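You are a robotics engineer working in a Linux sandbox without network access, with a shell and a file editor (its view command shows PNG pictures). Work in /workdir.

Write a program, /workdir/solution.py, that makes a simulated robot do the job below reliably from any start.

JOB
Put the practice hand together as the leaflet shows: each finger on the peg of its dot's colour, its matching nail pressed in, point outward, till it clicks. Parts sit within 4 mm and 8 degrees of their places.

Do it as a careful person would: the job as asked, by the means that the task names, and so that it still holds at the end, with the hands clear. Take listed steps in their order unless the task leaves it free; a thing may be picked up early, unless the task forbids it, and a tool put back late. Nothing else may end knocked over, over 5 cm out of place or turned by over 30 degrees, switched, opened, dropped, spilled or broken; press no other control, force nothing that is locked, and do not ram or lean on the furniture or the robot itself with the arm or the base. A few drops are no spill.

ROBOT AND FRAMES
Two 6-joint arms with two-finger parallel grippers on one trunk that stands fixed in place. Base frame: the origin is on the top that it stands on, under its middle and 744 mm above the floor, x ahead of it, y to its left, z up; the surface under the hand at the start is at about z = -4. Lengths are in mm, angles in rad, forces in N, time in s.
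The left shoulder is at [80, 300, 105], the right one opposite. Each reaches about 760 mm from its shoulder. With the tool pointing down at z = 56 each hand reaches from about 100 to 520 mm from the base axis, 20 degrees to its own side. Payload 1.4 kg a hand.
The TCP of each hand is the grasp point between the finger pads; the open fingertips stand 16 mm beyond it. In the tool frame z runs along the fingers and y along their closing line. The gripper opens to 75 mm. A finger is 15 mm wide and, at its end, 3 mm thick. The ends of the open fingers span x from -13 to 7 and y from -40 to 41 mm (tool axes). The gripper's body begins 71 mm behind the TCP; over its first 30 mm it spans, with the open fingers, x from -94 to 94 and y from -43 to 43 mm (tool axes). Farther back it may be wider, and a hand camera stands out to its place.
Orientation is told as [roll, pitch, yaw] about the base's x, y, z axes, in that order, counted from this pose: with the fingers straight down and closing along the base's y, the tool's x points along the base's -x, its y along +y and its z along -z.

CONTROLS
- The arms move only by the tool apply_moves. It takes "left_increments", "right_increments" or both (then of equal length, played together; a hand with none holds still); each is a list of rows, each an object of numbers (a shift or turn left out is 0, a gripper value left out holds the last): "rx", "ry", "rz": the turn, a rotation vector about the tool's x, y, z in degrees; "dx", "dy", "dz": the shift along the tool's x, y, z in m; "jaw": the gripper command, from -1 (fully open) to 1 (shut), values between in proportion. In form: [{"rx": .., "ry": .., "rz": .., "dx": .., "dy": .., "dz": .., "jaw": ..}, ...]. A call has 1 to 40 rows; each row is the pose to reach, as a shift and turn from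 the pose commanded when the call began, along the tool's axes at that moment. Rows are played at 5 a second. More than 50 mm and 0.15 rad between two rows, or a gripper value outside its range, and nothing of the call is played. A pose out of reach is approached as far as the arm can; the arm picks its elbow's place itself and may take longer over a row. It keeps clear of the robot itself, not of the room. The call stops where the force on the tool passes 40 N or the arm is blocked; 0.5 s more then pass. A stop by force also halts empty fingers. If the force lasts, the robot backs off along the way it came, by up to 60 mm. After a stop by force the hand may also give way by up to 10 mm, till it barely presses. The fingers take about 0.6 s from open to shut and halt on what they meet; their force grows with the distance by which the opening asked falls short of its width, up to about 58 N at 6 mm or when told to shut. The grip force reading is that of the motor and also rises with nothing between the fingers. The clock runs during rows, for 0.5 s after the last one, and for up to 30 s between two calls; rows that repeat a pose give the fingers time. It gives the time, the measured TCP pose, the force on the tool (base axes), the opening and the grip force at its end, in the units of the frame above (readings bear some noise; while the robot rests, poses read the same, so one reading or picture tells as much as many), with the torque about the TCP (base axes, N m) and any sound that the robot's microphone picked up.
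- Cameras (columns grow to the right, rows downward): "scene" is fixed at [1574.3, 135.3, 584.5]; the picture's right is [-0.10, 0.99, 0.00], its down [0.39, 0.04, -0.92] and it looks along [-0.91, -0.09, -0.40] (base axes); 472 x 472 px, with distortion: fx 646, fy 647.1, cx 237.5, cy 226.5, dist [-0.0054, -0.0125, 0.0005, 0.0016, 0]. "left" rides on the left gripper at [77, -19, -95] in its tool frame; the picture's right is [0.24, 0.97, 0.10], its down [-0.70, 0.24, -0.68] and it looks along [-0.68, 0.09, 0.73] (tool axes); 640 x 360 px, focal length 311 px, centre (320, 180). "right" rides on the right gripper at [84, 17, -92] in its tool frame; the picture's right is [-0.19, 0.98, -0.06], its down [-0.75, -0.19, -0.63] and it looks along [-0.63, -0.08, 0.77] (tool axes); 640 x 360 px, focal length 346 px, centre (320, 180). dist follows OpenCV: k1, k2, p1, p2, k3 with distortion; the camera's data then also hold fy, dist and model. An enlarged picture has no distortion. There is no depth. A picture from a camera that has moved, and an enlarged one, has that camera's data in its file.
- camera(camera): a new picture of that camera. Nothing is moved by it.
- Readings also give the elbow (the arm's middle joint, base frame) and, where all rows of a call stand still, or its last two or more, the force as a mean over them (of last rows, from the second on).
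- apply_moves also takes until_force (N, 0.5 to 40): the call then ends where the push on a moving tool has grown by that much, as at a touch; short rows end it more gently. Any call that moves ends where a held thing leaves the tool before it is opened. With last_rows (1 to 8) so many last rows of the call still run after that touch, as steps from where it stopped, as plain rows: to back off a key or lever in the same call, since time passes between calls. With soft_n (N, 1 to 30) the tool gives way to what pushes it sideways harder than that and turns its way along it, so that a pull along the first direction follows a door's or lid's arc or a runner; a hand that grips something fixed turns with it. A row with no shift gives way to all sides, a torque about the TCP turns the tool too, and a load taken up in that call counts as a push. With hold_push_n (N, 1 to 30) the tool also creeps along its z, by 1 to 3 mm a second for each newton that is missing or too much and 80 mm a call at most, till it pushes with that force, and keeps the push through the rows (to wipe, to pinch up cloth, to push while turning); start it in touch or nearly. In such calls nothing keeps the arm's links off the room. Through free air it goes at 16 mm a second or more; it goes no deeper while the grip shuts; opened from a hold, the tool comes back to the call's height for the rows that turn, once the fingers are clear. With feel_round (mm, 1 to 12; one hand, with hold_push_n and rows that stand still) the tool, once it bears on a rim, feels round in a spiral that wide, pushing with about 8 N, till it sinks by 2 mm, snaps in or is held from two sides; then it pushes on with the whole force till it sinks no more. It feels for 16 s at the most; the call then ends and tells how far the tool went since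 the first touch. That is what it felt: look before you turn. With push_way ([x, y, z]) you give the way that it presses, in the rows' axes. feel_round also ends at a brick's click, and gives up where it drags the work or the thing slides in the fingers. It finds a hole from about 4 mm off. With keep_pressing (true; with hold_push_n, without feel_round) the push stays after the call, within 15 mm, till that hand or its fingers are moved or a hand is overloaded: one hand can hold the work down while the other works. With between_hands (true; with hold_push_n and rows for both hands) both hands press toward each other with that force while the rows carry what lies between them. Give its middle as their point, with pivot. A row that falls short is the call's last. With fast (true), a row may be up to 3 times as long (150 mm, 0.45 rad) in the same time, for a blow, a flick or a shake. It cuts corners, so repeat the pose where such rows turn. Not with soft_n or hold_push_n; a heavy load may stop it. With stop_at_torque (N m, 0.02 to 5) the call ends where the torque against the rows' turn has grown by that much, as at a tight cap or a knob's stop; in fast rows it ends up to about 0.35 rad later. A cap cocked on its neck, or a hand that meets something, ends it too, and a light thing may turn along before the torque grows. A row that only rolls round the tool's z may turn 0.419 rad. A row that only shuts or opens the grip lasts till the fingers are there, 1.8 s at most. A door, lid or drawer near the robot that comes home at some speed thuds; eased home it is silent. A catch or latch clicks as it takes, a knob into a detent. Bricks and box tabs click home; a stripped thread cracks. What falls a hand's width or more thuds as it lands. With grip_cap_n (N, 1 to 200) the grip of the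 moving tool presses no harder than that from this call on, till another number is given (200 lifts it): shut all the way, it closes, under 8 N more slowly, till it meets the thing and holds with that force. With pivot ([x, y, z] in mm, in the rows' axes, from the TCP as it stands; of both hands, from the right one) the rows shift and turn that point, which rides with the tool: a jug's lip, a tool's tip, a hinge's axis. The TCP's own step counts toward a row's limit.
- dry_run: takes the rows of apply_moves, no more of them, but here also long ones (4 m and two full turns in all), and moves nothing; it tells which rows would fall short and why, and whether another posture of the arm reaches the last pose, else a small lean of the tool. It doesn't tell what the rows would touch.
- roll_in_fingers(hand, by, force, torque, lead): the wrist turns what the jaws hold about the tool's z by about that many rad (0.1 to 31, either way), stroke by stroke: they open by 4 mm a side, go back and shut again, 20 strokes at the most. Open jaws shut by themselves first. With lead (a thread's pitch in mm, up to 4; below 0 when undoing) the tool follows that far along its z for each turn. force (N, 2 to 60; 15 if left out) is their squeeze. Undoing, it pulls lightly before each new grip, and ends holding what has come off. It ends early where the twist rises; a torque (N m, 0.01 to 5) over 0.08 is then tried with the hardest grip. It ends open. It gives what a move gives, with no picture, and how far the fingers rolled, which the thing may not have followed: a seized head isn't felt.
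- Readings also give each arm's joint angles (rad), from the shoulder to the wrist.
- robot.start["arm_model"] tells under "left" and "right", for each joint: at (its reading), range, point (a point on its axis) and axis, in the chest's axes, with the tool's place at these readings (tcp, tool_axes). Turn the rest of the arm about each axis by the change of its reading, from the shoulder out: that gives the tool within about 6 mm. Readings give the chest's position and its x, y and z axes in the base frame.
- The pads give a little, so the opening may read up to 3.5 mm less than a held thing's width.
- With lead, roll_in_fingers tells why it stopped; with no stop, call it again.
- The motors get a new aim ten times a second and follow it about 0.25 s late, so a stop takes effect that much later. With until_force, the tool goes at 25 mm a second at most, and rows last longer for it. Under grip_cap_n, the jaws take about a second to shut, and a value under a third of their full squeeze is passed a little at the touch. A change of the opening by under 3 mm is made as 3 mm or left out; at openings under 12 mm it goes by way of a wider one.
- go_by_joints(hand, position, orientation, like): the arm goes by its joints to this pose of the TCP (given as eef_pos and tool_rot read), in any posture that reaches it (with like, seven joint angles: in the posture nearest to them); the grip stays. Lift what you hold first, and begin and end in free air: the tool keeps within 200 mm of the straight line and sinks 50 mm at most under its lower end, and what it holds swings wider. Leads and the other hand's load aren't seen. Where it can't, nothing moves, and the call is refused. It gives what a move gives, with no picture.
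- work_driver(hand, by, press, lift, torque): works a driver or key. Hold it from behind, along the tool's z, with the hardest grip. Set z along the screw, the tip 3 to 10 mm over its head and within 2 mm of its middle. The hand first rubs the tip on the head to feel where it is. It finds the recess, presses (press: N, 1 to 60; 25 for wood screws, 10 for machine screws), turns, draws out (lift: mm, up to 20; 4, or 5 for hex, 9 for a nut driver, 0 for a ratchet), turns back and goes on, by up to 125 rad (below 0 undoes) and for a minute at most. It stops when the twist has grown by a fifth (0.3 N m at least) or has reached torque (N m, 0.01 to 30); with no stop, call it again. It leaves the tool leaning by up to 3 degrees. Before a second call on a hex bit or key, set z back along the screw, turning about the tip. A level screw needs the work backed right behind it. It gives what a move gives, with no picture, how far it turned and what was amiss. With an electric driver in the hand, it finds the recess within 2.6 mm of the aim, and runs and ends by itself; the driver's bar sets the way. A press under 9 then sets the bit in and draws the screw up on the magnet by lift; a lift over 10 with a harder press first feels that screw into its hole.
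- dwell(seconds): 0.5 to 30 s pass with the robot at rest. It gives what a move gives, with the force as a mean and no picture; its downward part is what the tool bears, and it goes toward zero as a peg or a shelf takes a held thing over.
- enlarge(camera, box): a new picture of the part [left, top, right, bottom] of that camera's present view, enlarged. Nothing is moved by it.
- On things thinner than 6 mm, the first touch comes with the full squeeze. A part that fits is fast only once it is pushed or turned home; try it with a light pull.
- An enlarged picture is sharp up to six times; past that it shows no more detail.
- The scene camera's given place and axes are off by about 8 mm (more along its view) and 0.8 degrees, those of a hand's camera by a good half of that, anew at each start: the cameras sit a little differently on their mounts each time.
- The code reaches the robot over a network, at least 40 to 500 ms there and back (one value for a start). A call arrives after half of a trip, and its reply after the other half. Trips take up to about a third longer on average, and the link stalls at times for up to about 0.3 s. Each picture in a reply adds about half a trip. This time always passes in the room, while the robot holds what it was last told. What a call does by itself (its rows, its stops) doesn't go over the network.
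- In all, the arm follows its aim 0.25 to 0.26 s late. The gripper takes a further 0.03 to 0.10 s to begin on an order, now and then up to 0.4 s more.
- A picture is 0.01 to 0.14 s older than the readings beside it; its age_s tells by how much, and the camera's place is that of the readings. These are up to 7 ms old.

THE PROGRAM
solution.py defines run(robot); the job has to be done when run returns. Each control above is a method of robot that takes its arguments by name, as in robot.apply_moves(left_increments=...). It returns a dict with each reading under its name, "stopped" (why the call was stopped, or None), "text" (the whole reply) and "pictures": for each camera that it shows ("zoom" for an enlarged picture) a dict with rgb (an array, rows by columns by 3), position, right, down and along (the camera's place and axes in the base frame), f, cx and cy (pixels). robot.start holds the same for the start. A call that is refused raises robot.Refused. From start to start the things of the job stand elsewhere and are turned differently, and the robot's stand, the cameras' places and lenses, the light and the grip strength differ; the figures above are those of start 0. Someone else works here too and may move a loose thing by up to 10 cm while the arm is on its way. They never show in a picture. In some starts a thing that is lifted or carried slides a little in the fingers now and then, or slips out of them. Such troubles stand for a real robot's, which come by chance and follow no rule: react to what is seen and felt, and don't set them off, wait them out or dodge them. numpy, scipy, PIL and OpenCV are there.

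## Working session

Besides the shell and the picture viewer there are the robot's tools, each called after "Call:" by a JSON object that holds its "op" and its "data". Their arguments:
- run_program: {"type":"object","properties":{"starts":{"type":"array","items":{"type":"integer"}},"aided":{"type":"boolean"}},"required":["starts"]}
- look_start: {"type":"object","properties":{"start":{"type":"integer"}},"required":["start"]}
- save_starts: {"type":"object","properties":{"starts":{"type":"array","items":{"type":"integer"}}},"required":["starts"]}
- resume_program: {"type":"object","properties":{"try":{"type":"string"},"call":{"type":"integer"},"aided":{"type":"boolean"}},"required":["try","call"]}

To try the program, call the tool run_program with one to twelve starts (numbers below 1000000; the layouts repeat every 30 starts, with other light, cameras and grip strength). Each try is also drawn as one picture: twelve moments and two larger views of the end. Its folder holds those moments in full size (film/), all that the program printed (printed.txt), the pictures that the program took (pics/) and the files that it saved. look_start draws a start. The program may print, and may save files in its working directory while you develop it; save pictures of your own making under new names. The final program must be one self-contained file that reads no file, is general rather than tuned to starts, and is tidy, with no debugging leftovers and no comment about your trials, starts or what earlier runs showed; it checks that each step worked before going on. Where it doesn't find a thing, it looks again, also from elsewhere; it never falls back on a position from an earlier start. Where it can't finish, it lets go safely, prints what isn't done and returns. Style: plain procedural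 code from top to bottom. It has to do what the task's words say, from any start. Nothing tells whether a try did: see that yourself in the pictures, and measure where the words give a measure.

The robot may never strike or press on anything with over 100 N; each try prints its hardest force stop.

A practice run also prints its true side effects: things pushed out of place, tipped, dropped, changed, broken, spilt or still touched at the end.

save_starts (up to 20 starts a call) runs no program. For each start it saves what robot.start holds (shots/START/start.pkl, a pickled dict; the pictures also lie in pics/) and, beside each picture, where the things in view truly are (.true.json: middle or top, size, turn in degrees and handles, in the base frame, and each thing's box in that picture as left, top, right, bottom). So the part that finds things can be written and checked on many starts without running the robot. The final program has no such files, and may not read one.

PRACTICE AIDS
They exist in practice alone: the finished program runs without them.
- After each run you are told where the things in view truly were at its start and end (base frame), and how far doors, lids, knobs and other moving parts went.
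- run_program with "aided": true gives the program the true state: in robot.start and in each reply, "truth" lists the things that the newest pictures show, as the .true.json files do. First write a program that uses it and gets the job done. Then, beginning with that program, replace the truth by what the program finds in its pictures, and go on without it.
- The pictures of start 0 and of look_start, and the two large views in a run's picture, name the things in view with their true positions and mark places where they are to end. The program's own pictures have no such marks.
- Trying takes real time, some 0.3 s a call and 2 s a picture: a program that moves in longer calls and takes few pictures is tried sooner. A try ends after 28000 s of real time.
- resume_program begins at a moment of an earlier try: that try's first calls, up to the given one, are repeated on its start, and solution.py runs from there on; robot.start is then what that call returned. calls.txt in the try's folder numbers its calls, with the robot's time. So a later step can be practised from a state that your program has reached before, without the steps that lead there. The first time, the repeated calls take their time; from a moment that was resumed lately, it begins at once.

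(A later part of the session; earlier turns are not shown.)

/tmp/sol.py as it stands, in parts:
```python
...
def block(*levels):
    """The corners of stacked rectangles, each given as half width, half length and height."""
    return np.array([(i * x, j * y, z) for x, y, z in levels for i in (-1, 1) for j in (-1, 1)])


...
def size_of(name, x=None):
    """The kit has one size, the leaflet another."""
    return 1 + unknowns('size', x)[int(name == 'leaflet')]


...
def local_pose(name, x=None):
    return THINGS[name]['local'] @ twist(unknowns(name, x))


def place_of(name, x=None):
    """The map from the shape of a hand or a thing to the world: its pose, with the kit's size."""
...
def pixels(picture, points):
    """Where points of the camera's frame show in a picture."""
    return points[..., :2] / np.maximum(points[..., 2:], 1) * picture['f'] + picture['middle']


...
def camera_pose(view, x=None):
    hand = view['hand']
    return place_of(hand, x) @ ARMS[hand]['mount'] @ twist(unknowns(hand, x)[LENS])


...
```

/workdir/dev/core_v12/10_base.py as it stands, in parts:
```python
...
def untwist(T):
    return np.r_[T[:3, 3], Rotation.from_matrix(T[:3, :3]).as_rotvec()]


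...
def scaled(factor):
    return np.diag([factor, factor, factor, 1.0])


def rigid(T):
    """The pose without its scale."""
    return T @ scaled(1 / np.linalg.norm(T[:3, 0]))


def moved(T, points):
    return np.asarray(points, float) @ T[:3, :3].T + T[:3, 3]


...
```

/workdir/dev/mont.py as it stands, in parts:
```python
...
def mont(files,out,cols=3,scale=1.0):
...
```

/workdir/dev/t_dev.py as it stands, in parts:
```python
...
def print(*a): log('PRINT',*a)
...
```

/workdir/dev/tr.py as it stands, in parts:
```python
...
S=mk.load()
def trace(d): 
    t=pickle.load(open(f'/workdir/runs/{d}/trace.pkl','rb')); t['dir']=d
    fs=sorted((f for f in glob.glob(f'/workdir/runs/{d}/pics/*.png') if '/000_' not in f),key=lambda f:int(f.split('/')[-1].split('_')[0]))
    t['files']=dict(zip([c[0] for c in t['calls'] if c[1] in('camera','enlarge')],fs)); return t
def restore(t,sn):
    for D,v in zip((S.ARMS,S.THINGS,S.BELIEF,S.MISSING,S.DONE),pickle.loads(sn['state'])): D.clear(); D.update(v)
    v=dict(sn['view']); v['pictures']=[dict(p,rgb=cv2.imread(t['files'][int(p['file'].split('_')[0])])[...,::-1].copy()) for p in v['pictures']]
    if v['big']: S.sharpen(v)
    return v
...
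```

View /workdir/pics/m.png

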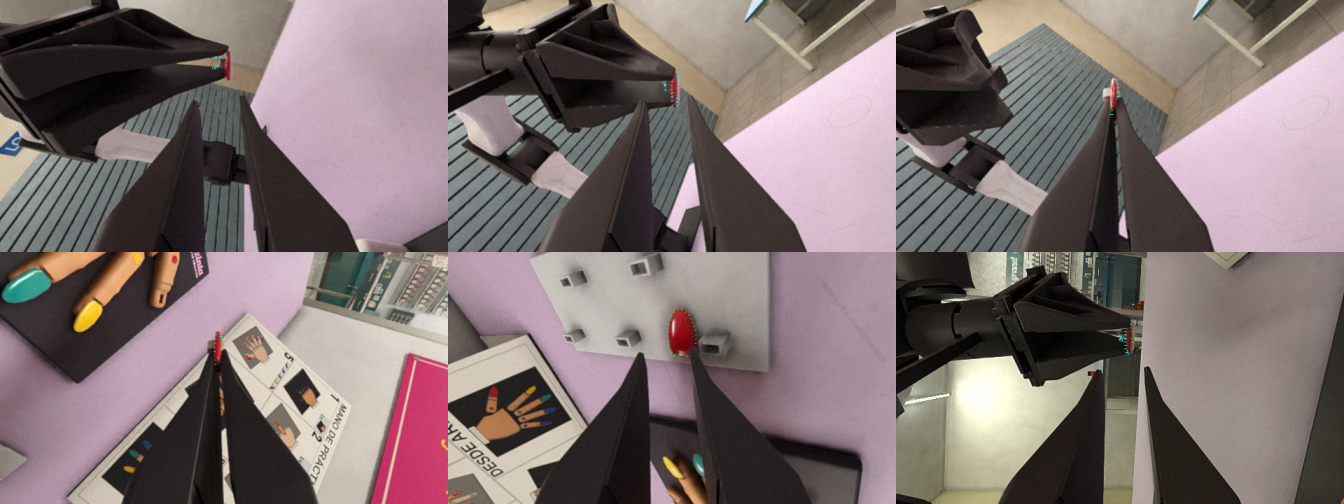

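```bash
cd /workdir/dev && sed -n 18,32p core/10_base.py && grep -n "STANDS" core/*.py; python3 - <<'E'
from tr import *
t=trace('040_start230'); sn=t['snaps']; ims=[]; st=[]
for i,s in enumerate(sn):
    if s['kind']=='plan' and s['args'][0]=='pick' and 'nail' in s['args'][1]:
        name=s['args'][1]; ms=[x for x in sn[i:] if x['kind']=='measure' and name in x['args'][0]][:3]
        restore(t,ms[1]); st.append(S.local_pose(name)); print(name,S.untwist(st[-1]),S.size_of(name))
        v=restore(t,ms[2]); p=v['pictures'][-1]; im=p['rgb'][...,::-1].copy()
        for T in st:
            P=S.moved(S.rigid(S.place_of('holder')@T)@S.scaled(S.size_of(name)),S.block((4.5,7,-8.2),(4.5,7,5)))
            for u in S.pixels(p,S.moved(np.linalg.inv(S.camera_pose(v)),P)): cv2.circle(im,tuple(int(k) for k in u),2,(0,0,255),-1)
        ims.append(im)
mont(ims[1:],'/workdir/pics/m.png',2,0.9)
E
```

```text
COLOURS = ('teal', 'blue', 'yellow', 'purple', 'red')  # in the order of the leaflet's steps
UP = np.array([0.0, 0.0, 1.0])
DOWN = np.diag([-1.0, 1.0, -1.0, 1.0])  # the tool pointing straight down

ARMS = {}  # hand -> its geometry, its last command and its last readings
THINGS = {}  # name -> what carries it, and its pose on that
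BELIEF = {}  # the filter: mean 'x', covariance 'cov', and each unknown's 'slot' in them
MISSING = {}  # the things that have to be looked for, and how often that was done in vain
DONE = set()  # the parts that sit in their seats
TRIED = []  # the poses that the hands have gone for with the present part
SOUNDS = []  # what has been heard
CHANCE = np.random.default_rng(0)


# ---------------------------------------------------------------- geometry
teal nail [-23.27 -69.66  13.32  -0.    -0.    -0.  ] 0.9355537592630437
blue nail [24.68 37.74 13.35 -0.   -0.   -0.  ] 0.9357348471730428
yellow nail [-22.23  73.8   13.34  -0.    -0.    -0.02] 0.9358893268765099
purple nail [ 24.38 -34.94  13.36  -0.    -0.    -0.01] 0.9359858326784457
red nail [-21.74   0.82  13.35  -0.    -0.    -0.01] 0.9361442744032737
```

View /workdir/pics/m.png

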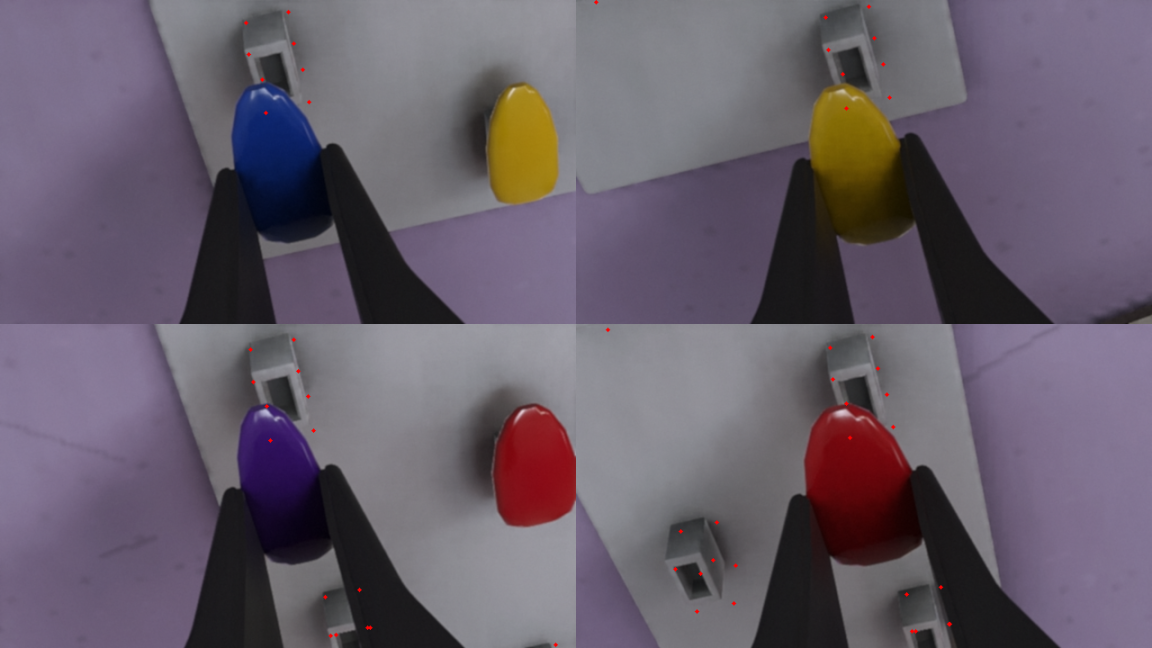

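```bash
cd /workdir && wc -l dev/core/*.py && cat dev/core/10_base.py && cat dev/core/50_room.py
```

```text
   84 dev/core/10_base.py
  135 dev/core/20_shapes.py
  181 dev/core/30_arm.py
  220 dev/core/40_outline.py
  293 dev/core/45_search.py
  178 dev/core/50_room.py
   83 dev/core/55_move.py
  195 dev/core/60_plan.py
  118 dev/core/70_look.py
  299 dev/core/80_work.py
  104 dev/core/90_run.py
 1890 total
"""Put the practice hand together: five fingers on their pegs, then five nails into the tips.

The hand cameras find the things by their colours and measure them by their outlines. One Kalman
filter holds where the things lie, how large they are and how far the arms' readings are off, so
the arms are steered in true places. The world frame is the base frame with z = 0 on the table.
"""
import functools
import itertools
import re

import cv2
import numpy as np
from scipy.spatial import ConvexHull
from scipy.spatial.distance import cdist
from scipy.spatial.transform import Rotation

HANDS = ('left', 'right')
COLOURS = ('teal', 'blue', 'yellow', 'purple', 'red')  # in the order of the leaflet's steps
UP = np.array([0.0, 0.0, 1.0])
DOWN = np.diag([-1.0, 1.0, -1.0, 1.0])  # the tool pointing straight down

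ARMS = {}  # hand -> its geometry, its last command and its last readings
THINGS = {}  # name -> what carries it, and its pose on that
BELIEF = {}  # the filter: mean 'x', covariance 'cov', and each unknown's 'slot' in them
MISSING = {}  # the things that have to be looked for, and how often that was done in vain
DONE = set()  # the parts that sit in their seats
TRIED = []  # the poses that the hands have gone for with the present part
SOUNDS = []  # what has been heard
CHANCE = np.random.default_rng(0)


# ---------------------------------------------------------------- geometry

def pose(rotation, position):
    T = np.eye(4)
    T[:3, :3], T[:3, 3] = rotation, position
    return T


def twist(d):
    """The pose given by a shift and a rotation vector."""
    return pose(cv2.Rodrigues(np.array(d[3:], float))[0], d[:3])


def untwist(T):
    return np.r_[T[:3, 3], Rotation.from_matrix(T[:3, :3]).as_rotvec()]


def how_far(A, B):
    """The distance and the angle between two poses."""
    return np.linalg.norm(untwist(np.linalg.solve(A, B)).reshape(2, 3), axis=1)


def at(x=0.0, y=0.0, z=0.0, yaw=0.0):
    return twist([x, y, z, 0, 0, yaw])


def turn(axis, angle):
    return twist(np.eye(6)[3 + axis] * angle)


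def scaled(factor):
    return np.diag([factor, factor, factor, 1.0])


def rigid(T):
    """The pose without its scale."""
    return T @ scaled(1 / np.linalg.norm(T[:3, 0]))


def moved(T, points):
    return np.asarray(points, float) @ T[:3, :3].T + T[:3, 3]


def heading(T):
    return np.arctan2(-T[0, 1], T[1, 1])


def unit(v):
    return v / np.linalg.norm(v)


def other_hand(hand):
    return HANDS[hand == HANDS[0]]
# ---------------------------------------------------------------- keeping clear

TALLEST = 285  # till the leaflet is found, the hands stay above this height
GRIPPER = np.array([(x, y, -85, 16) for x in (-80, -55, -30, -5) for y in (-30, 0, 30)]
                   + [(-44, 0, -120, 38), (-44, 0, -165, 42)])  # balls: x, y, z, radius
ROUGH_HAND = np.vstack([GRIPPER, (0, 0, -25, 50), (70, 0, -100, 45)])


def jaw_points(opening):
    """Points on both faces of both jaws, closest together at the tips."""
    cuts = jaw_cuts(opening)
    share = np.interp(np.linspace(0, 1, 15) ** 1.7 * 82, JAW_TIP - cuts[0, :, 0, 2], range(len(JAW)))
    low, part = share.astype(int), (share % 1)[:, None, None]
    cuts = cuts[:, low] * (1 - part) + cuts[:, low + 1] * part
    return np.linspace(cuts[:, :, ::2], cuts[:, :, 1::2], 7).reshape(-1, 3)


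@functools.lru_cache(None)
def corners_of(name):
    return np.vstack([piece['corners'] for piece in SHAPES[name][1]])


@functools.lru_cache(None)
def skin_of(name):
    return np.unique(np.vstack([piece['corners'] for piece in SHAPES[name][0]]), axis=0)


def seat_pose(name):
    parent, local = seat_of(name)
    return rigid(place_of(parent) @ local)


def seat_error(name):
    """How far a part is shifted and turned from its seat."""
    if THINGS[name]['parent'] in HANDS:
        return np.full(6, np.inf)
    return abs(untwist(np.linalg.solve(seat_pose(name), rigid(place_of(name)))))


def stands_in_seat(name):
    return (seat_error(name) < [3, 4, 9, .65, .3, .15]).all()


def sits_home(name):
    return (seat_error(name) < [2.5, 2.5, 2.2, .1, .1, .1]).all()


def middle_of(name):
    return (corners_of(name).min(0) + corners_of(name).max(0)) / 2


def centre_of(name):
    return moved(place_of(name), middle_of(name))


def held_by(hand):
    return next((name for name in THINGS if THINGS[name]['parent'] == hand), None)


def hand_balls(hand, opening):
    """Balls that fill a hand, in the tool frame."""
    points, stalk = jaw_points(opening), np.linspace(ARMS[hand]['mount'][:3, 3], (-10, 0, -135), 5)
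    heels = [(-85, side * (opening / 2 + 15), -62, 20) for side in (-1, 1)]
    return np.vstack([np.c_[points, np.maximum(-0.2 * points[:, 2] - 1, 0)], np.c_[stalk, [19] * 5], heels, GRIPPER])


def present_balls(hand):
    """Balls that fill a hand as it is now, and the part that it holds."""
    name, balls = held_by(hand), hand_balls(hand, ARMS[hand]['opening'])
    if name is None:
        return balls
    skin = moved(local_pose(name), skin_of(name) * size_of(name))
    return np.vstack([balls, np.c_[skin, np.zeros(len(skin))]])


def placed(T, balls):
    return np.c_[moved(T, balls[:, :3]), balls[:, 3]]


def apart(balls, others):
    return (cdist(balls[:, :3], others[:, :3]) - balls[:, 3:] - others[:, 3]).min()


def arm_balls(hand, q, balls, first=2):
    """The balls of a hand and of its arm from a joint outward, in the world."""
    tool, points, _ = true_skeleton(hand, q)
    links = np.linspace(points[first:4], points[first + 1:5], 6)[2:].reshape(-1, 3)
    return np.vstack([placed(tool, balls), (*points[2], 50), np.c_[links, [45] * len(links)]])


def surroundings(hand, without=(), parked=True):
    """What a hand has to keep clear of: the faces of convex pieces, and the other arm's balls."""
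    fixed = [block((50, 50, 0), (42, 42, 75)), block((29, 29, 0), (29, 29, 1000))]
    for arm in ARMS.values():
        foot = arm['foot'] * [1, 1, 0]
        fixed += [block((42, 105, 0), (42, 105, 30)) + foot, block((50, 50, 0), (50, 50, 150)) + foot]
    if 'leaflet' in THINGS:  # it stands with its back to a wall
        fixed.append(moved(place_of('leaflet') @ at(0, 285), block((1000, 200, 0), (1000, 200, 1000))))
    faces = [solid(corners, 'black')['faces'] for corners in fixed]
    for name in THINGS:
        if name not in without and carriers(name)[-1] not in HANDS:
            T = place_of(name)
            faces += [piece['faces'] @ np.linalg.inv(T) * np.linalg.norm(T[:3, 0]) for piece in SHAPES[name][1]]
    other = other_hand(hand)
    balls = arm_balls(other, ARMS[other]['rest' if parked else 'q'], ROUGH_HAND, 1)
    starts = np.cumsum([0] + [len(piece) for piece in faces[:-1]])
    return dict(faces=np.vstack(faces), starts=starts, balls=balls, floor=BELIEF['floor'])


def gap(room, balls):
    """The least distance from some balls to the surroundings."""
    heights = room['faces'][:, :3] @ balls[:, :3].T + room['faces'][:, 3:]
    gaps = np.vstack([np.maximum.reduceat(heights, room['starts']), balls[:, 2] - room['floor']])
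    return min((gaps - balls[:, 3]).min(), apart(room['balls'], balls) - 25)


def clearance(hand, q, room, balls):
    return min(gap(room, arm_balls(hand, q, balls)), outreach(ARMS[hand], q) - 70)


def beyond_work(balls):
    """How far some balls stand out of the part of the table that the robot and the things take up."""
    taken = [arm['foot'][:2] + (x, y) for arm in ARMS.values() for x in (-40, 400) for y in (-40, 40)]
    sides = ConvexHull(taken + BELIEF['table']).equations
    return (balls[:, :2] @ sides[:, :2].T + sides[:, 2] + balls[:, 3:]).max()


def between(hand, a, b, length=34.0, angle=0.125):
    """Postures from a to b, so close that the tool goes no more than a length and an angle."""
    tools = [skeleton(ARMS[hand], q)[0] for q in np.linspace(a, b, 9)]
    count = 8 * np.max([how_far(A, B) / (length, angle) for A, B in zip(tools, tools[1:])])
    return list(np.linspace(a, b, int(count) + 2)[1:])


def route(hand, goal):
    """The corners of a free way through the joints to a posture."""
    arm, room, balls = ARMS[hand], surroundings(hand, parked=False), present_balls(hand)
    ends = [arm['q'], goal]
    tools = [true_skeleton(hand, q)[0] for q in ends]
    gaps = [clearance(hand, q, room, balls) for q in ends]
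    ways = [[]]
    for lift in (25, 60, 110):
        over = [reach(hand, at(z=lift) @ tool) for tool in tools]
        ways += [way for way in (over[:1], over[1:], over) if all(q is not None for q in way)]
    for lift in (0.2, 0.45, 0.8):
        over = [np.maximum(q - [0, lift, 0, 0, 0, 0], arm['range'][:, 0] + 0.05) for q in ends]
        ways += [over[:1], over[1:], over]
    ways += [[np.r_[q[0], arm['rest'][1:4], q[4:]] for q in ends], [arm['rest']]]
    for spread in np.linspace(0.15, 0.7, 400):
        near = np.linspace(*ends, 5)[[1, 3]] + CHANCE.normal(0, spread, (2, 6))
        ways.append(list(np.clip(near, arm['range'][:, 0] + 0.05, arm['range'][:, 1] - 0.05)))
    for wanted in (20, 8):
        for way in ways:
            corners = [ends[0]] + way + [goal]
            steps = (q for a, b in zip(corners, corners[1:]) for q in between(hand, a, b, 14, 0.1))
            if all(clearance(hand, q, room, balls) >= min(wanted, *(
                    g - 1 + 1.5 * wanted * abs(q - end).max() for g, end in zip(gaps, ends))) for q in steps):
                return corners[1:]
    raise RuntimeError('no free way for the %s hand' % hand)


def best_posture(hand, costs, *arguments):
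    """Search at random for the posture whose costs add up to the least. Gives it and that sum."""
    arm = ARMS[hand]
    (low, high), best, least = (arm['range'] + [0.08, -0.08]).T, arm['q'], np.inf
    seeds = np.vstack([CHANCE.normal(arm['rest'], [.8, .15, .2, .2, .4, 1.5], (500, 6)),
                       CHANCE.uniform(low, high, (1500, 6))])
    nearer = (CHANCE.normal(best, spread) for spread in np.geomspace(0.5, 0.02, 1500))
    for q in itertools.chain(seeds, nearer):
        q = np.clip(q, low, high)
        if outreach(arm, q) < 130:
            continue
        for total in itertools.accumulate(costs(hand, q, *arguments)):
            if total >= least:
                break
        else:
            best, least = q, total
    return best, least
```

```bash
cd /workdir && cat dev/core/80_work.py
```

```text
# ---------------------------------------------------------------- picking up and setting down

IN_JAWS = [.2, .1, .2, .005, .005, .005]  # how far a held part creeps between two looks
NUDGED = [1.5, 1.5, 0, 0, 0, .03]  # and how far one on the table may have shifted
PUSHES = (0, 4, 11, 18, 24, 29)  # N; the jaws may slide down a nail under the last, so a fresh hold comes first
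ON_PEG = {4: 7, 11: 2.5, 18: 1.5}  # N -> mm: a finger that stays higher at this push stands on top of its peg


def aim(hand, tool):
    q = reach(hand, tool, 0.015)
    if q is None:
        raise RuntimeError("a place is out of the %s arm's reach" % hand)
    return q


def approach(robot, hand, goal):
    """Go to hover over a pose."""
    TRIED.append(goal)
    travel(robot, hand, aim(hand, at(z=HOVER) @ goal))
    ARMS[hand]['way_out'] = HOVER * UP


def close_in(robot, hand, goal, distances, within=np.inf):
    """Come straight toward a pose in steps, each making up for what the joints lagged in the last.

    The last step is repeated, ever less strictly, till the jaws' tips are within so many mm in x, y and z.
    """
    arm, leeways = ARMS[hand], (0,) * (len(distances) - 1) + (1, 1, 1.25, 1.6, 2, 2.5, 3)
    for distance, leeway in itertools.zip_longest(distances, leeways, fillvalue=distances[-1]):
        tool = at(*distance * unit(arm['way_out'])) @ goal
        play(robot, hand, between(hand, arm['command'], aim(hand, tool) + arm['lag'], 10))
        arm['lag'] = np.clip(0.4 * arm['lag'] + 0.6 * (arm['command'] - arm['q']), -0.025, 0.025)
        if np.linalg.norm(moved(place_of(hand) - tool, (0, 0, JAW_TIP)) / within) < leeway:
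            return
    raise RuntimeError('something is in the way of the %s hand' % hand)


def press(robot, hand, goal, place, force):
    """Push straight down at a place, with the tool at a pose. Gives how far off that place it stays."""
    arm, q = ARMS[hand], aim(hand, goal)
    lean = force * weight_torque(*true_skeleton(hand, q)[1:], place) / STIFFNESS
    steps = between(hand, arm['command'], q + arm['lag'] + lean, 3 + force / 4)
    play(robot, hand, steps + steps[-1:])
    return moved(place_of(hand) @ np.linalg.inv(goal), place) - place


def withdraw(robot, hand):
    """Back straight out, the way that the hand has come in."""
    arm = ARMS[hand]
    way = HOVER * UP if arm['way_out'] is None else arm['way_out']
    steps = (reach(hand, at(*shift) @ place_of(hand), 0.01) for shift in np.linspace(8 * unit(way), way, 6))
    steps = [q + LAG for q in itertools.takewhile(lambda q: q is not None, steps)]
    arm.update(way_out=None, lag=LAG)
    if steps:
        play(robot, hand, between(hand, arm['command'], steps[0], 12) + steps[1:])
    take_command(robot, hand)


def grip_on(name):
    return np.linalg.inv(local_pose(name))


def check_hold(robot, hand, name):
    """Measure how a part sits in the jaws, in which it may have slid or rolled."""
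    view, before = close_view(robot, hand, outline_of(name)), outline_of(name)
    loosen(name, IN_JAWS)
    if not measure(view, [name], least=0.7) or abs(outline_of(name) - before).max() > 1.5:
        if not choose(sharpen(view), name, places_in_jaws(name)):
            miss(name, 'the %s does not show in the jaws')


def look_closely(robot, hand, name, doubt):
    """Measure a part from close by. One that does not show as believed may lean on something."""
    view = close_view(robot, hand, outline_of(name))
    loosen(name, doubt)
    if not measure(view, [name], least=min(enough(name), 0.6)):
        if THINGS[name]['parent'] in FLOORS and choose(sharpen(view), name, places_leaning(name)):
            raise RuntimeError('the %s lies otherwise than it seemed' % name)
        miss(name)


def grasp(robot, hand, name, grip, doubt, within):
    """From close by: look at a part, close in on it, and shut the jaws."""
    seated = stands_in_seat(name)
    for distances, tolerance in (((HOVER - 10, 24, 18), np.inf), ((9, 4, 0), within)):
        look_closely(robot, hand, name, doubt)
        if stands_in_seat(name) and not seated:
            raise RuntimeError('the %s stands in its seat already' % name)
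        goal = rigid(place_of(name)) @ grip
        MISSING.setdefault(name, 0)  # it may get pushed away till it is in the jaws
        close_in(robot, hand, goal, distances, tolerance)
    if THINGS[name]['parent'] is None and abs(goal[2, 1]) > 0.25:
        press(robot, hand, goal, moved(goal, (0, 0, JAW_TIP)), 2)  # the lower jaw has to slide along the table
    set_jaws(robot, hand, 0)
    if ARMS[hand]['opening'] < EMPTY:
        miss(name, 'the jaws have missed the %s')
    del MISSING[name]
    put(name, hand, np.linalg.solve(place_of(hand), rigid(place_of(name))), [1, 1, 1, .1, .05, .05])


def pick(robot, name, hand, grip):
    set_jaws(robot, hand, span(name, grip) + 8)
    approach(robot, hand, rigid(place_of(name)) @ grip)
    grasp(robot, hand, name, grip, NUDGED, (1.4, 1.4, 0.6) if name.endswith('nail') else 1.8)
    withdraw(robot, hand)
    check_hold(robot, hand, name)


def draw_near(robot, name):
    """Slide a part that no hand can take to where one can."""
    before = centre_of(name)
    hand = nearest_hand(before)
    goal, way, force = rake(name, hand)
    set_jaws(robot, hand, 40)
    approach(robot, hand, goal)
    look_closely(robot, hand, name, NUDGED)
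    goal = at(*centre_of(name) - before) @ goal
    MISSING.setdefault(name, 0)
    set_jaws(robot, hand, 0)
    close_in(robot, hand, goal, (24, 12, 5, 1))
    for shift in np.linspace(0 * way, way, 7):
        press(robot, hand, at(*shift) @ goal, moved(goal, (0, 0, JAW_TIP)) + shift, force)
    withdraw(robot, hand)


def set_down(robot, name, hand, spot):
    approach(robot, hand, spot @ grip_on(name))
    if name not in MISSING:
        check_hold(robot, hand, name)
    goal, opening = spot @ grip_on(name), ARMS[hand]['opening']
    close_in(robot, hand, goal, (16, 7, 2), (2.5, 2.5, 3.5))
    press(robot, hand, goal, goal[:3, 3], 1)
    set_jaws(robot, hand, opening + 9)
    fall = moved(spot, skin_of(name) * size_of(name))[:, 2].min()
    put(name, None, at(z=-fall) @ spot, [2, 2, .3, .02 + .02 * fall, .02 + .05 * fall, .05])
    withdraw(robot, hand)
    if not measure(close_view(robot, hand, outline_of(name)), [name], least=0.75):
        miss(name)


def put_aside(robot, name, hand):
    """Lay a held part on the bare table, as nearly upright as the grip allows."""
    grip, upright = grip_on(name), lies(name, None)[0]
    x, y, z = (upright @ grip)[:3, 2]
    for share in np.linspace(0, 1, 9):
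        lie = turn(0, -share * np.arcsin(y)) @ turn(1, share * np.arctan2(x, -z)) @ upright
        balls = placed(lie @ grip, hand_balls(hand, span(name, grip) + 8))
        sole = moved(lie, skin_of(name) * size_of(name))[:, 2].min()
        fall = max(sole - (balls[:, 2] - balls[:, 3]).min() + 1, 0)
        spot = free_spot(name, at(z=fall - sole) @ lie, [(hand, grip)]) if fall < 6 or share == 1 else None
        if spot is not None:
            return set_down(robot, name, hand, spot)
    raise RuntimeError('there is no room to set the %s down' % name)


def hand_over(robot, name, giver, catch, spot):
    taker = other_hand(giver)
    set_jaws(robot, taker, span(name, catch) + 8)
    travel(robot, giver, aim(giver, spot @ grip_on(name)))
    check_hold(robot, giver, name)
    if not side_by_side(name, giver, grip_on(name), catch):
        raise RuntimeError('the %s has slid in the jaws' % name)
    goal = rigid(place_of(name)) @ catch
    go(robot, taker, aim(taker, goal @ at(z=-STAND_OFF)))
    ARMS[taker]['way_out'] = -STAND_OFF * goal[:3, 2]
    close_in(robot, taker, goal, (60, HOVER))
    grasp(robot, taker, name, catch, [1.5, 1.5, 1.5, .02, .02, .02], 0.9)
    set_jaws(robot, giver, ARMS[giver]['opening'] + 10)
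    ARMS[taker]['way_out'], ARMS[giver]['way_out'] = None, -STAND_OFF * place_of(giver)[:3, 2]
    withdraw(robot, giver)
    check_hold(robot, taker, name)


def change_grip(robot, name, hand, goals):
    """Get a held part nearer to one of some holds: set it down upright, or give it to the other hand."""
    grip, taker = grip_on(name), other_hand(hand)
    for holds in [[(hand, grip), goal] for goal in goals] + [[(hand, grip)]] if grip[2, 2] < -0.5 else []:
        spot = free_spot(name, lies(name, None)[0], holds)
        if spot is not None:
            return set_down(robot, name, hand, spot)
    room = surroundings(taker)
    offers = sorted(catches(name), key=lambda catch: min(seating(name, taker, catch, room), grip_cost(name, catch) + 2))
    for catch in itertools.islice((catch for catch in offers if side_by_side(name, hand, grip, catch)), 6):
        spot = meeting(hand, grip, catch)
        if spot is not None:
            return hand_over(robot, name, hand, catch, spot)
    return put_aside(robot, name, hand)


# ---------------------------------------------------------------- fitting

def clicks():
    return SOUNDS.count('snap') - SOUNDS.count('pop')


def is_fitted(name):
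    """A finger has to sit home on its peg, and a nail has to have clicked."""
    return sits_home(name) if name.endswith('finger') else clicks() > sum(part.endswith('nail') for part in DONE)


def tick_off(name):
    if not is_fitted(name):
        raise RuntimeError('the %s is not home yet' % name)
    DONE.add(name)
    TRIED.clear()


def look_at_board(robot, hand, name):
    """Measure a part together with the board and all on it, which may have been nudged. Gives the view."""
    for other in {name, *riders('board')}:
        play_in_seat = [.2, .2, .1, .002, .02, .01] if 'finger' in other else [.1, .1, .1, .005, .005, .005]
        loosen(other, {None: [1, 1, 0, 0, 0, .01], hand: IN_JAWS}.get(THINGS[other]['parent'], play_in_seat))
    view = close_view(robot, hand, np.vstack([outline_of(name), seat_pose(name)[:3, 3]]))
    seen = measure(view, dict.fromkeys([name] + riders('board')))
    if seat_of(name)[0] not in seen:
        MISSING.setdefault('board', 0)
        miss(seat_of(name)[0])
    if name not in seen and name != held_by(hand):
        miss(name)
    return view


def press_in(robot, hand, name, goal, forces):
    """Press a held part harder and harder till it is down or, if it is a nail, till it clicks. Then ease off.

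    A nail that has been pressed may be wedged in its slot, so it is left there even if it stays high.
    """
    nail, before, seat = name.endswith('nail'), clicks(), seat_pose(name)[:3, 3]
    for force in forces:
        x, y, height = press(robot, hand, goal, seat, force)
        beside = force == 0 and height > 3 and np.hypot(x, y) > 1.8 if nail else height > ON_PEG.get(force, np.inf)
        if beside:
            raise RuntimeError('the %s has not gone into its seat' % name)
        home = clicks() > before if nail else force > 4 and height < 0.5
        if home or force >= 18 and height > 3:
            break
    if press(robot, hand, goal, seat, 2)[2] > max(height, 0) + 3 and clicks() == before:
        raise RuntimeError('the %s has come out of its seat' % name)


def leave_in_seat(robot, hand, name):
    """Let go of a part and see that it is home."""
    set_jaws(robot, hand, ARMS[hand]['opening'] + (8 if name.endswith('nail') else 4.5))
    put(name, *seat_of(name), [.7, .7, 1, .02, .03, .03])
    withdraw(robot, hand)
    set_jaws(robot, hand, 50)
    look_at_board(robot, hand, name)
    tick_off(name)


def insert(robot, name, hand):
    goal = seat_pose(name) @ grip_on(name)
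    rim = size_of(name) * (TAB_LENGTH if name.endswith('nail') else PEG_HEIGHT)
    stray = at(*CHANCE.normal(0, min(0.25 * tries(goal), 1), 2))
    approach(robot, hand, goal)
    check_hold(robot, hand, name)
    for heights, within in (((rim + 16, rim + 10), np.inf), ((rim + 6, rim + 3, rim + 1), (0.6, 0.6, 3))):
        look_at_board(robot, hand, name)
        goal = stray @ seat_pose(name) @ grip_on(name)
        close_in(robot, hand, goal, heights, within)
    press_in(robot, hand, name, goal, PUSHES[:-1])
    leave_in_seat(robot, hand, name)


def push_home(robot, name, hand, grip):
    """Look at a part that stands in its seat. If it is not home, take a fresh hold and press it in."""
    set_jaws(robot, hand, 50)
    approach(robot, hand, seat_pose(name) @ grip)
    view = look_at_board(robot, hand, name)
    if sits_home(name) and is_fitted(name):
        return tick_off(name)
    places = [(THINGS[name]['parent'], place_of(name), None), places_in_seat(name)[-1]]
    if name.endswith('nail') and choose(sharpen(view), name, places) and not stands_in_seat(name):
        raise RuntimeError('the %s has rolled over' % name)
    set_jaws(robot, hand, span(name, grip) + (8 if name.endswith('nail') else 4))
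    grasp(robot, hand, name, grip, IN_JAWS, (0.8, 0.8, 0.6))
    press_in(robot, hand, name, seat_pose(name) @ grip_on(name), PUSHES)
    return leave_in_seat(robot, hand, name)


def crooked_fingers(limit):
    """The colours of the fingers whose play on the peg lets the nail lie over so many mm to one side."""
    return [colour for colour in COLOURS
            if abs(moved(np.linalg.inv(seat_pose(colour + ' finger')), centre_of(colour + ' nail'))[0]) > limit]


def straighten(robot, colour):
    """Close the jaws loosely round a finger's end, below its nail, so that it points the way of its peg."""
    finger, nail = colour + ' finger', colour + ' nail'
    hand, grip = seatings(nail)[0][0]
    grip = at(z=-8) @ np.linalg.solve(rigid(place_of(finger)), seat_pose(nail)) @ grip
    width = 2 * TIP_SHARE * FINGER[colour][1] * size_of(finger)
    set_jaws(robot, hand, width + 14)
    approach(robot, hand, seat_pose(finger) @ grip)
    for heights, within in (((HOVER - 10, 24, 18), np.inf), ((9, 4, 0), (0.6, 0.6, 1.5))):
        look_at_board(robot, hand, finger)
        close_in(robot, hand, seat_pose(finger) @ grip, heights, within)
    set_jaws(robot, hand, width)
    leave_in_seat(robot, hand, finger)
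```

```bash
cd /workdir && cat dev/core/60_plan.py dev/core/90_run.py
```

```text
# ---------------------------------------------------------------- choosing grips
# A grip is the tool's pose on a part; a hold is a hand with a grip.

HOVER = 40  # mm above a part or its seat, from where a hand looks and goes straight down
STAND_OFF = 80  # mm from a part in the other hand, from where a hand goes straight in
PITCHES = np.r_[np.arange(-5, 6) * 0.14, np.outer((-1, 1), (0.77, 0.83, 0.87, 0.91, 0.95)).ravel()]


def span(name, grip):
    """How wide a part is between the jaws of a grip."""
    colour, sort = name.split()
    box = np.array((2 * FINGER[colour][1], 33, FINGER_TOP) if sort == 'finger' else (2 * NAIL[colour], 20, 14.6))
    x, y, z = size_of(name) * box * grip[:3, 1]
    return min((np.hypot(x, z) + abs(y)) / (1.001 - grip[1, 1] ** 2), 67)


def grip_cost(name, grip):
    """How badly a grip serves: it should be square to the part, from above, and near a finger's socket."""
    finger, tilt, skew = name.endswith('finger'), abs(grip[::2, 1]).min(), abs(grip[1, 1])
    askew = tilt + 1.2 * skew + 4 * finger * max(tilt - 0.2, 0)
    off = (moved(grip, (0, 0, 11))[1] + (15 if finger else 2.5)) / 10
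    return 4 * np.arcsin(grip[1, 2]) ** 2 + 4 * askew + 3 * (abs(grip[0, 2]) > -grip[2, 2]) + min(off ** 2, 3)


def grips(name, up=UP):
    """Ways to hold a part whose axes have this way up, roughly the best first: their cost, and the grip."""
    colour, sort = name.split()
    size, face = size_of(name), turn(1, np.round(np.arctan2(up[0], up[2] + 0.2) / (np.pi / 2)) * np.pi / 2)
    if sort == 'finger':
        places = [(-14, 10.5), (-22, 10), (3, 10.5), (8, 10.5), (28 - FINGER[colour][0], 7)]
        skews, sides, sole = np.arange(-2, 3) * 0.26, np.arange(-2, 3) * 0.18, 1.5
    else:
        places, skews, sides, sole = [(-2.5, 7.3), (-15.5, 6.8)], (-0.3, 0, 0.3), np.arange(-4, 5) * 0.18, 0.6
    tools, floor = np.eye(4)[None], (skin_of(name) @ up).min() * size + sole
    for choices in ([at(0, y * size, z * size) @ face for y, z in places], [turn(2, angle) for angle in skews],
                    [turn(1, angle) for angle in sides], [turn(0, angle) for angle in PITCHES],
                    [at(yaw=way * np.pi / 2) @ DOWN @ at(z=-JAW_TIP) for way in (-1, 1)]):
        tools = (tools[:, None] @ np.array(choices)).reshape(-1, 4, 4)
    for tool in sorted(tools, key=lambda tool: grip_cost(name, tool)):
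        shut, wide = (moved(tool, jaw_cuts(opening)[:, 0]) for opening in (15, span(name, tool) + 8))
        bite = ((moved(tool, (0, 0, JAW_TIP)) - shut) @ face[:3, 2]).max(1).min()
        wanted = 7.5 if sort == 'finger' else 4 if abs(face[0, 2]) > 0.5 else max(0.8 + 3 * abs(tool[1, 2]), 1.2)
        sink, fall = -tool[:3, 2] @ face[:3, 2], max(-tool[:3, 2] @ up, 0.1)
        depth = min((wanted - bite) / sink, ((wide @ up).min() - floor) / fall, 6)
        least = -1.7 if sort == 'finger' else -0.6 if up[2] > 0.9 else -2
        if fall > 0.4 and bite + depth * sink > least and moved(tool, (0, 0, JAW_TIP + depth))[1] < 8.5:
            yield grip_cost(name, tool), tool @ at(z=depth)


def tries(tool):
    """How often a hand has gone for this pose before. A similar one counts half."""
    return sum((abs(tool - other) < k * np.array([1, 1, 1, 60])).all() for other in TRIED for k in (0.05, 0.4)) / 2


def trouble(hand, tool, room, opening, spare):
    """How awkward it is to come straight down to a pose: 0 if not at all, inf if it cannot be done."""
    q = reach(hand, tool, 0.06)
    high = None if q is None else reach(hand, at(z=HOVER) @ tool, 0.04)
    if high is None:
        return np.inf
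    balls = hand_balls(hand, opening)
    free = min(clearance(hand, q, room, balls), clearance(hand, high, room, balls) - 3)
    slack = abs(q[:, None] - ARMS[hand]['range']).min()
    tight = np.inf if free < -1 else max(spare - free, 0) + 3 * max(-free, 0)
    return tight + 4 * max(0.2 - slack, 0) + 0.7 * tries(tool)


def seating(name, hand, grip, room):
    """How awkward it is to seat a part with a hold. One that stands tipped in its seat is taken as it stands."""
    cost, tool = grip_cost(name, grip), rigid(place_of(name)) @ grip
    if cost > 2.6 or stands_in_seat(name) and any(reach(hand, at(z=z) @ tool, 0.04) is None for z in (0, HOVER)):
        return np.inf
    return cost + trouble(hand, seat_pose(name) @ grip, room, span(name, grip) + 2, 0.5)


def seatings(name):
    """The three best holds for seating a part, and the cost above which it pays to change to them."""
    rooms, best = {hand: surroundings(hand, riders(name)) for hand in HANDS}, [(np.inf,)] * 3
    for cost, grip in grips(name):
        if cost > min(best[-1][0], 2.6):
            break
        best += [(seating(name, hand, grip, rooms[hand]), hand, grip) for hand in HANDS]
        best = sorted(best, key=lambda option: option[0])[:3]
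    if best[0][0] == np.inf:
        raise RuntimeError("no hand can reach the %s's seat" % name)
    return [option[1:] for option in best if option[0] < np.inf], best[0][0] + (1 if name.endswith('finger') else 2)


def catches(name):
    """The grips by which a hand takes a part from the other: from above, or a pinch of a nail's point."""
    square = [grip for cost, grip in itertools.takewhile(lambda option: option[0] < 3.4, grips(name))
              if abs(grip[0, 1]) > 0.999 and abs(grip[1, 2]) < 0.45 and (cost < 1 or name.endswith('finger'))]
    point = at(0, -12 * size_of(name), 6.8 * size_of(name)) @ turn(0, np.pi / 2)
    return square + [point @ DOWN @ at(z=-JAW_TIP, yaw=yaw) for yaw in (0, np.pi) if name.endswith('nail')]


def side_by_side(name, hand, grip, catch):
    """Is there room on a part for one hand with a grip and the other with a catch?"""
    hands = ((hand, grip), (other_hand(hand), catch))
    return apart(*(placed(tool, np.vstack([hand_balls(owner, span(name, tool) + more) for more in (-4, 2, 8)]))
                   for owner, tool in hands)) > 2.5


def best_pick(name):
    """The hold by which to pick a part up, with a view to what has to follow, or None."""
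    here, detour, offers = rigid(place_of(name)), seatings(name)[1], catches(name)
    without = riders(name) + ['holder'] * (THINGS[name]['parent'] == 'holder')
    rooms, best, least = {hand: surroundings(hand, without) for hand in HANDS}, None, np.inf
    for cost, grip in grips(name, here[2, :3]):
        if cost + min(cost, detour) > least or best and cost > best[0] + 1.5:
            break
        for hand in HANDS:
            total = cost + trouble(hand, here @ grip, rooms[hand], span(name, grip) + 8, 2.5)
            if total < least:
                total += min(seating(name, hand, grip, rooms[hand]), detour)
            if total < least and here[2, 2] < 0.9:
                total += 0 if any(side_by_side(name, hand, grip, catch) for catch in offers) else 3
            if total < least:
                best, least = (cost, hand, grip), total
    return best and best[1:]


def shoves(name, room):
    """Free strokes that push a hemmed-in part into the open, the best first: their start, and their way."""
    skin, room, strokes = moved(place_of(name), skin_of(name)), dict(room, floor=-np.inf), []
    middle = np.r_[centre_of(name)[:2], skin[:, 2].min() + 2]
    for yaw, aside in CHANCE.uniform((-np.pi, -4), (np.pi, 4), (200, 2)):
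        way, across = at(yaw=yaw)[:3, :2].T
        start = middle + aside * across + (((skin - middle) @ way).min() - 9) * way
        gaps = [gap(room, np.array([[*start + gone * way + 8 * UP, 0]])) for gone in range(-5, 56, 10)]
        if min(gaps) > 5.5:
            strokes.append((min(gaps) + min(gaps[-1], 20) / 4, start, 40 * way))
    return [stroke[1:] for stroke in sorted(strokes, key=lambda stroke: -stroke[0])[:12]]


def rake(name, hand):
    """The pose from which a hand's shut jaws slide a part, the way that they go, and how hard they bear down.

    A far finger is hooked over its back and drawn toward the arm; any other part is pushed.
    """
    x, y, _ = centre_of(name) - ARMS[hand]['foot']
    out = at(yaw=np.arctan2(y, x))
    if name.endswith('finger') and np.hypot(x, y) > 470:
        room, spare, force, leans, rolls = surroundings(hand, PARTS), 8, 4, np.arange(0.4, 1.25, 0.05), (-3, 3)
        strokes = [(np.r_[centre_of(name)[:2], 20 * size_of(name)] + 12 * out[:3, 0], -60 * out[:3, 0])]
    else:
        room, spare, force, leans, rolls = surroundings(hand, [name]), 6, 0, (0, 0.3), range(-6, 6)
        strokes = shoves(name, room)
    for (start, way), yaw, lean, roll in itertools.product(strokes, (0, -0.3, 0.3), leans, rolls):
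        tool = at(*start, yaw) @ out @ turn(1, -lean) @ DOWN @ at(z=-JAW_TIP, yaw=roll * np.pi / 6)
        if all(trouble(hand, at(*share * way) @ tool, room, 0, spare) < 5 for share in (-0.08, 1, 0.5)):
            return tool, way, force
    return miss(name, 'no hand can reach the %s')


def free_spot(name, lie, holds):
    """A pose for a part on the bare table between the things that suits all these holds, or None."""
    rooms = {hand: surroundings(hand) for hand in HANDS}
    taken = [arm['foot'][:2] for arm in ARMS.values()] + BELIEF['table']
    sides, things = ConvexHull(taken).equations, dict(rooms[holds[0][0]], floor=-np.inf)
    spots = CHANCE.uniform(np.min(taken, axis=0), np.max(taken, axis=0), (1500, 2))
    spots = spots[(spots @ sides[:, :2].T + sides[:, 2]).max(1) < -40]
    cost = sum((np.linalg.norm(spots - ARMS[hand]['foot'][:2], axis=1) - 340) ** 2 / 100 for hand, _ in holds)
    cost += 0.1 * np.linalg.norm(spots - place_of(name)[:2, 3], axis=1)
    corners = np.c_[corners_of(name), np.zeros(len(corners_of(name)))]
    poses = (at(x, y, 0, CHANCE.uniform(-np.pi, np.pi)) @ lie for x, y in spots[np.argsort(cost)])
    for T in itertools.islice((T for T in poses if gap(things, placed(T, corners)) > 35), 150):
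        if all(trouble(hand, T @ grip, rooms[hand], span(name, grip) + 8, 0.3) < 0.2 for hand, grip in holds):
            return T
    return None


def meeting_costs(giver, q, grip, catch, rooms):
    """A little for the height, and far more for joints near their ends and for too little room."""
    spot, taker = skeleton(ARMS[giver], q)[0] @ np.linalg.inv(grip), other_hand(giver)
    yield (spot[2, 3] / 500) ** 2 + max(abs(spot[1, 3]) - 200, 0) / 200
    postures = []
    for back, (hand, tool) in itertools.product((0, STAND_OFF), ((giver, grip), (taker, catch))):
        arm, tool = ARMS[hand], spot @ tool @ at(z=-back)
        q = posture(arm, tool, stretch=True)
        yield 10 * np.maximum(0.22 + (arm['range'] - q[:, None]) * [1, -1], 0).sum() + max(0.5 - q[2], 0)
        yield np.linalg.norm((skeleton(arm, q)[0] - tool)[:3, 3]) / 20 if q[2] < 0.1 else 0
        postures.append((hand, q))
    bodies = [arm_balls(hand, q, ROUGH_HAND) for hand, q in postures]
    yield max(20 - apart(bodies[0][-8:], bodies[1]), 20 - apart(bodies[0], bodies[1][-8:]), 0) / 10
    for (hand, _), body in zip(postures, bodies):
        body = np.vstack([body, (*spot[:3, 3], 70)])
        yield max(40 - gap(rooms[hand], body), beyond_work(body) - 85, 0) / 15


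def meeting(giver, grip, catch):
    """A pose for a part in the air in which one hand can give it to the other, or None."""
    rooms = {hand: surroundings(hand) for hand in HANDS}
    q, cost = best_posture(giver, meeting_costs, grip, catch, rooms)
    return skeleton(ARMS[giver], q)[0] @ np.linalg.inv(grip) if cost < 1 else None
# ---------------------------------------------------------------- the job

PATIENCE = 100  # for each part: a step uses one of it, a step that goes wrong four


def recover(robot):
    """After a step went wrong: note what has slipped out of the hands, and back them out."""
    for hand, arm in ARMS.items():
        name = held_by(hand)
        if name and arm['opening'] < EMPTY:
            put(name, None, at(*place_of(name)[:2, 3]), ON_TABLE)
            MISSING.setdefault(name, 0)
        if arm['halted'] or arm['way_out'] is not None:
            withdraw(robot, hand)
        take_command(robot, hand)


def attempt(robot, step, *arguments):
    """Take a step, and tell whether it worked."""
    try:
        recover(robot)
        step(robot, *arguments)
    except (RuntimeError, ValueError, robot.Refused) as setback:
        print(setback)
        return False
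    return True


def persist(robot, step):
    return any(attempt(robot, step) for _ in range(4))


def advance(robot, name):
    """Take the next step that brings a part nearer to its seat."""
    for hand in HANDS:
        if held_by(hand) in MISSING or held_by(hand) not in (None, name):
            return put_aside(robot, held_by(hand), hand)
    for needed in ('board', seat_of(name)[0], name):
        if needed in MISSING:
            return look_for(robot, needed)
    hand, (holds, detour) = THINGS[name]['parent'], seatings(name)
    if stands_in_seat(name):
        return push_home(robot, name, *holds[0])
    if hand not in HANDS:
        hold = best_pick(name)
        return pick(robot, name, *hold) if hold else draw_near(robot, name)
    if seating(name, hand, grip_on(name), surroundings(hand)) < detour + 0.7:
        return insert(robot, name, hand)
    return change_grip(robot, name, hand, holds)


def inspect(robot):
    """Look the finished hand over, and take back what does not show in its seat."""
    for name in PARTS:
        loosen(name, [.5, .5, 1.5, .02, .02, .02] if name.endswith('finger') else IN_JAWS)
    middle = np.mean([seat_pose(name)[:3, 3] for name in PARTS], axis=0)
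    unseen, BELIEF['unseen'][:] = set(PARTS), 1
    for distance in (230, 260, 300):
        if unseen:
            unseen -= set(look_around(robot, nearest_hand(middle), middle, distance, ['board'] + PARTS))
    DONE.difference_update(name for name in PARTS if name in unseen or not sits_home(name))


def assemble(robot):
    """Fit the parts in the leaflet's order, each till it is done or the patience with it ends."""
    patience = dict.fromkeys(PARTS, PATIENCE)
    while len(DONE) < len(PARTS):
        name = next(part for part in PARTS if part not in DONE)
        if patience[name] <= 0:
            return False
        patience[name] -= 1 if attempt(robot, advance, name) else 4
        DONE.difference_update([part for part in DONE if not stands_in_seat(part) or MISSING.get(part, 0) > 1])
    return True


def finish(robot):
    """Straighten the fingers, and tell whether the whole hand then shows as it should."""
    for colour in crooked_fingers(2):
        if not attempt(robot, straighten, colour):
            break
    return attempt(robot, inspect) and len(DONE) == len(PARTS) and not crooked_fingers(2.7)


def stand_back(robot):
    for hand in HANDS:
        if held_by(hand):
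            put_aside(robot, held_by(hand), hand)
    for hand in HANDS:
        park(robot, hand)


def run(robot):
    begin_belief()
    read_arms(robot.start)
    if persist(robot, raise_arms) and persist(robot, survey):
        for _ in range(3):
            if not assemble(robot) or finish(robot):
                break
    if not persist(robot, stand_back):
        print('Not done: the hands are not clear.')
    if len(DONE) < len(PARTS):
        print('Not done:', ', '.join(name for name in PARTS if name not in DONE))
    else:
        print('The practice hand is together.')
```

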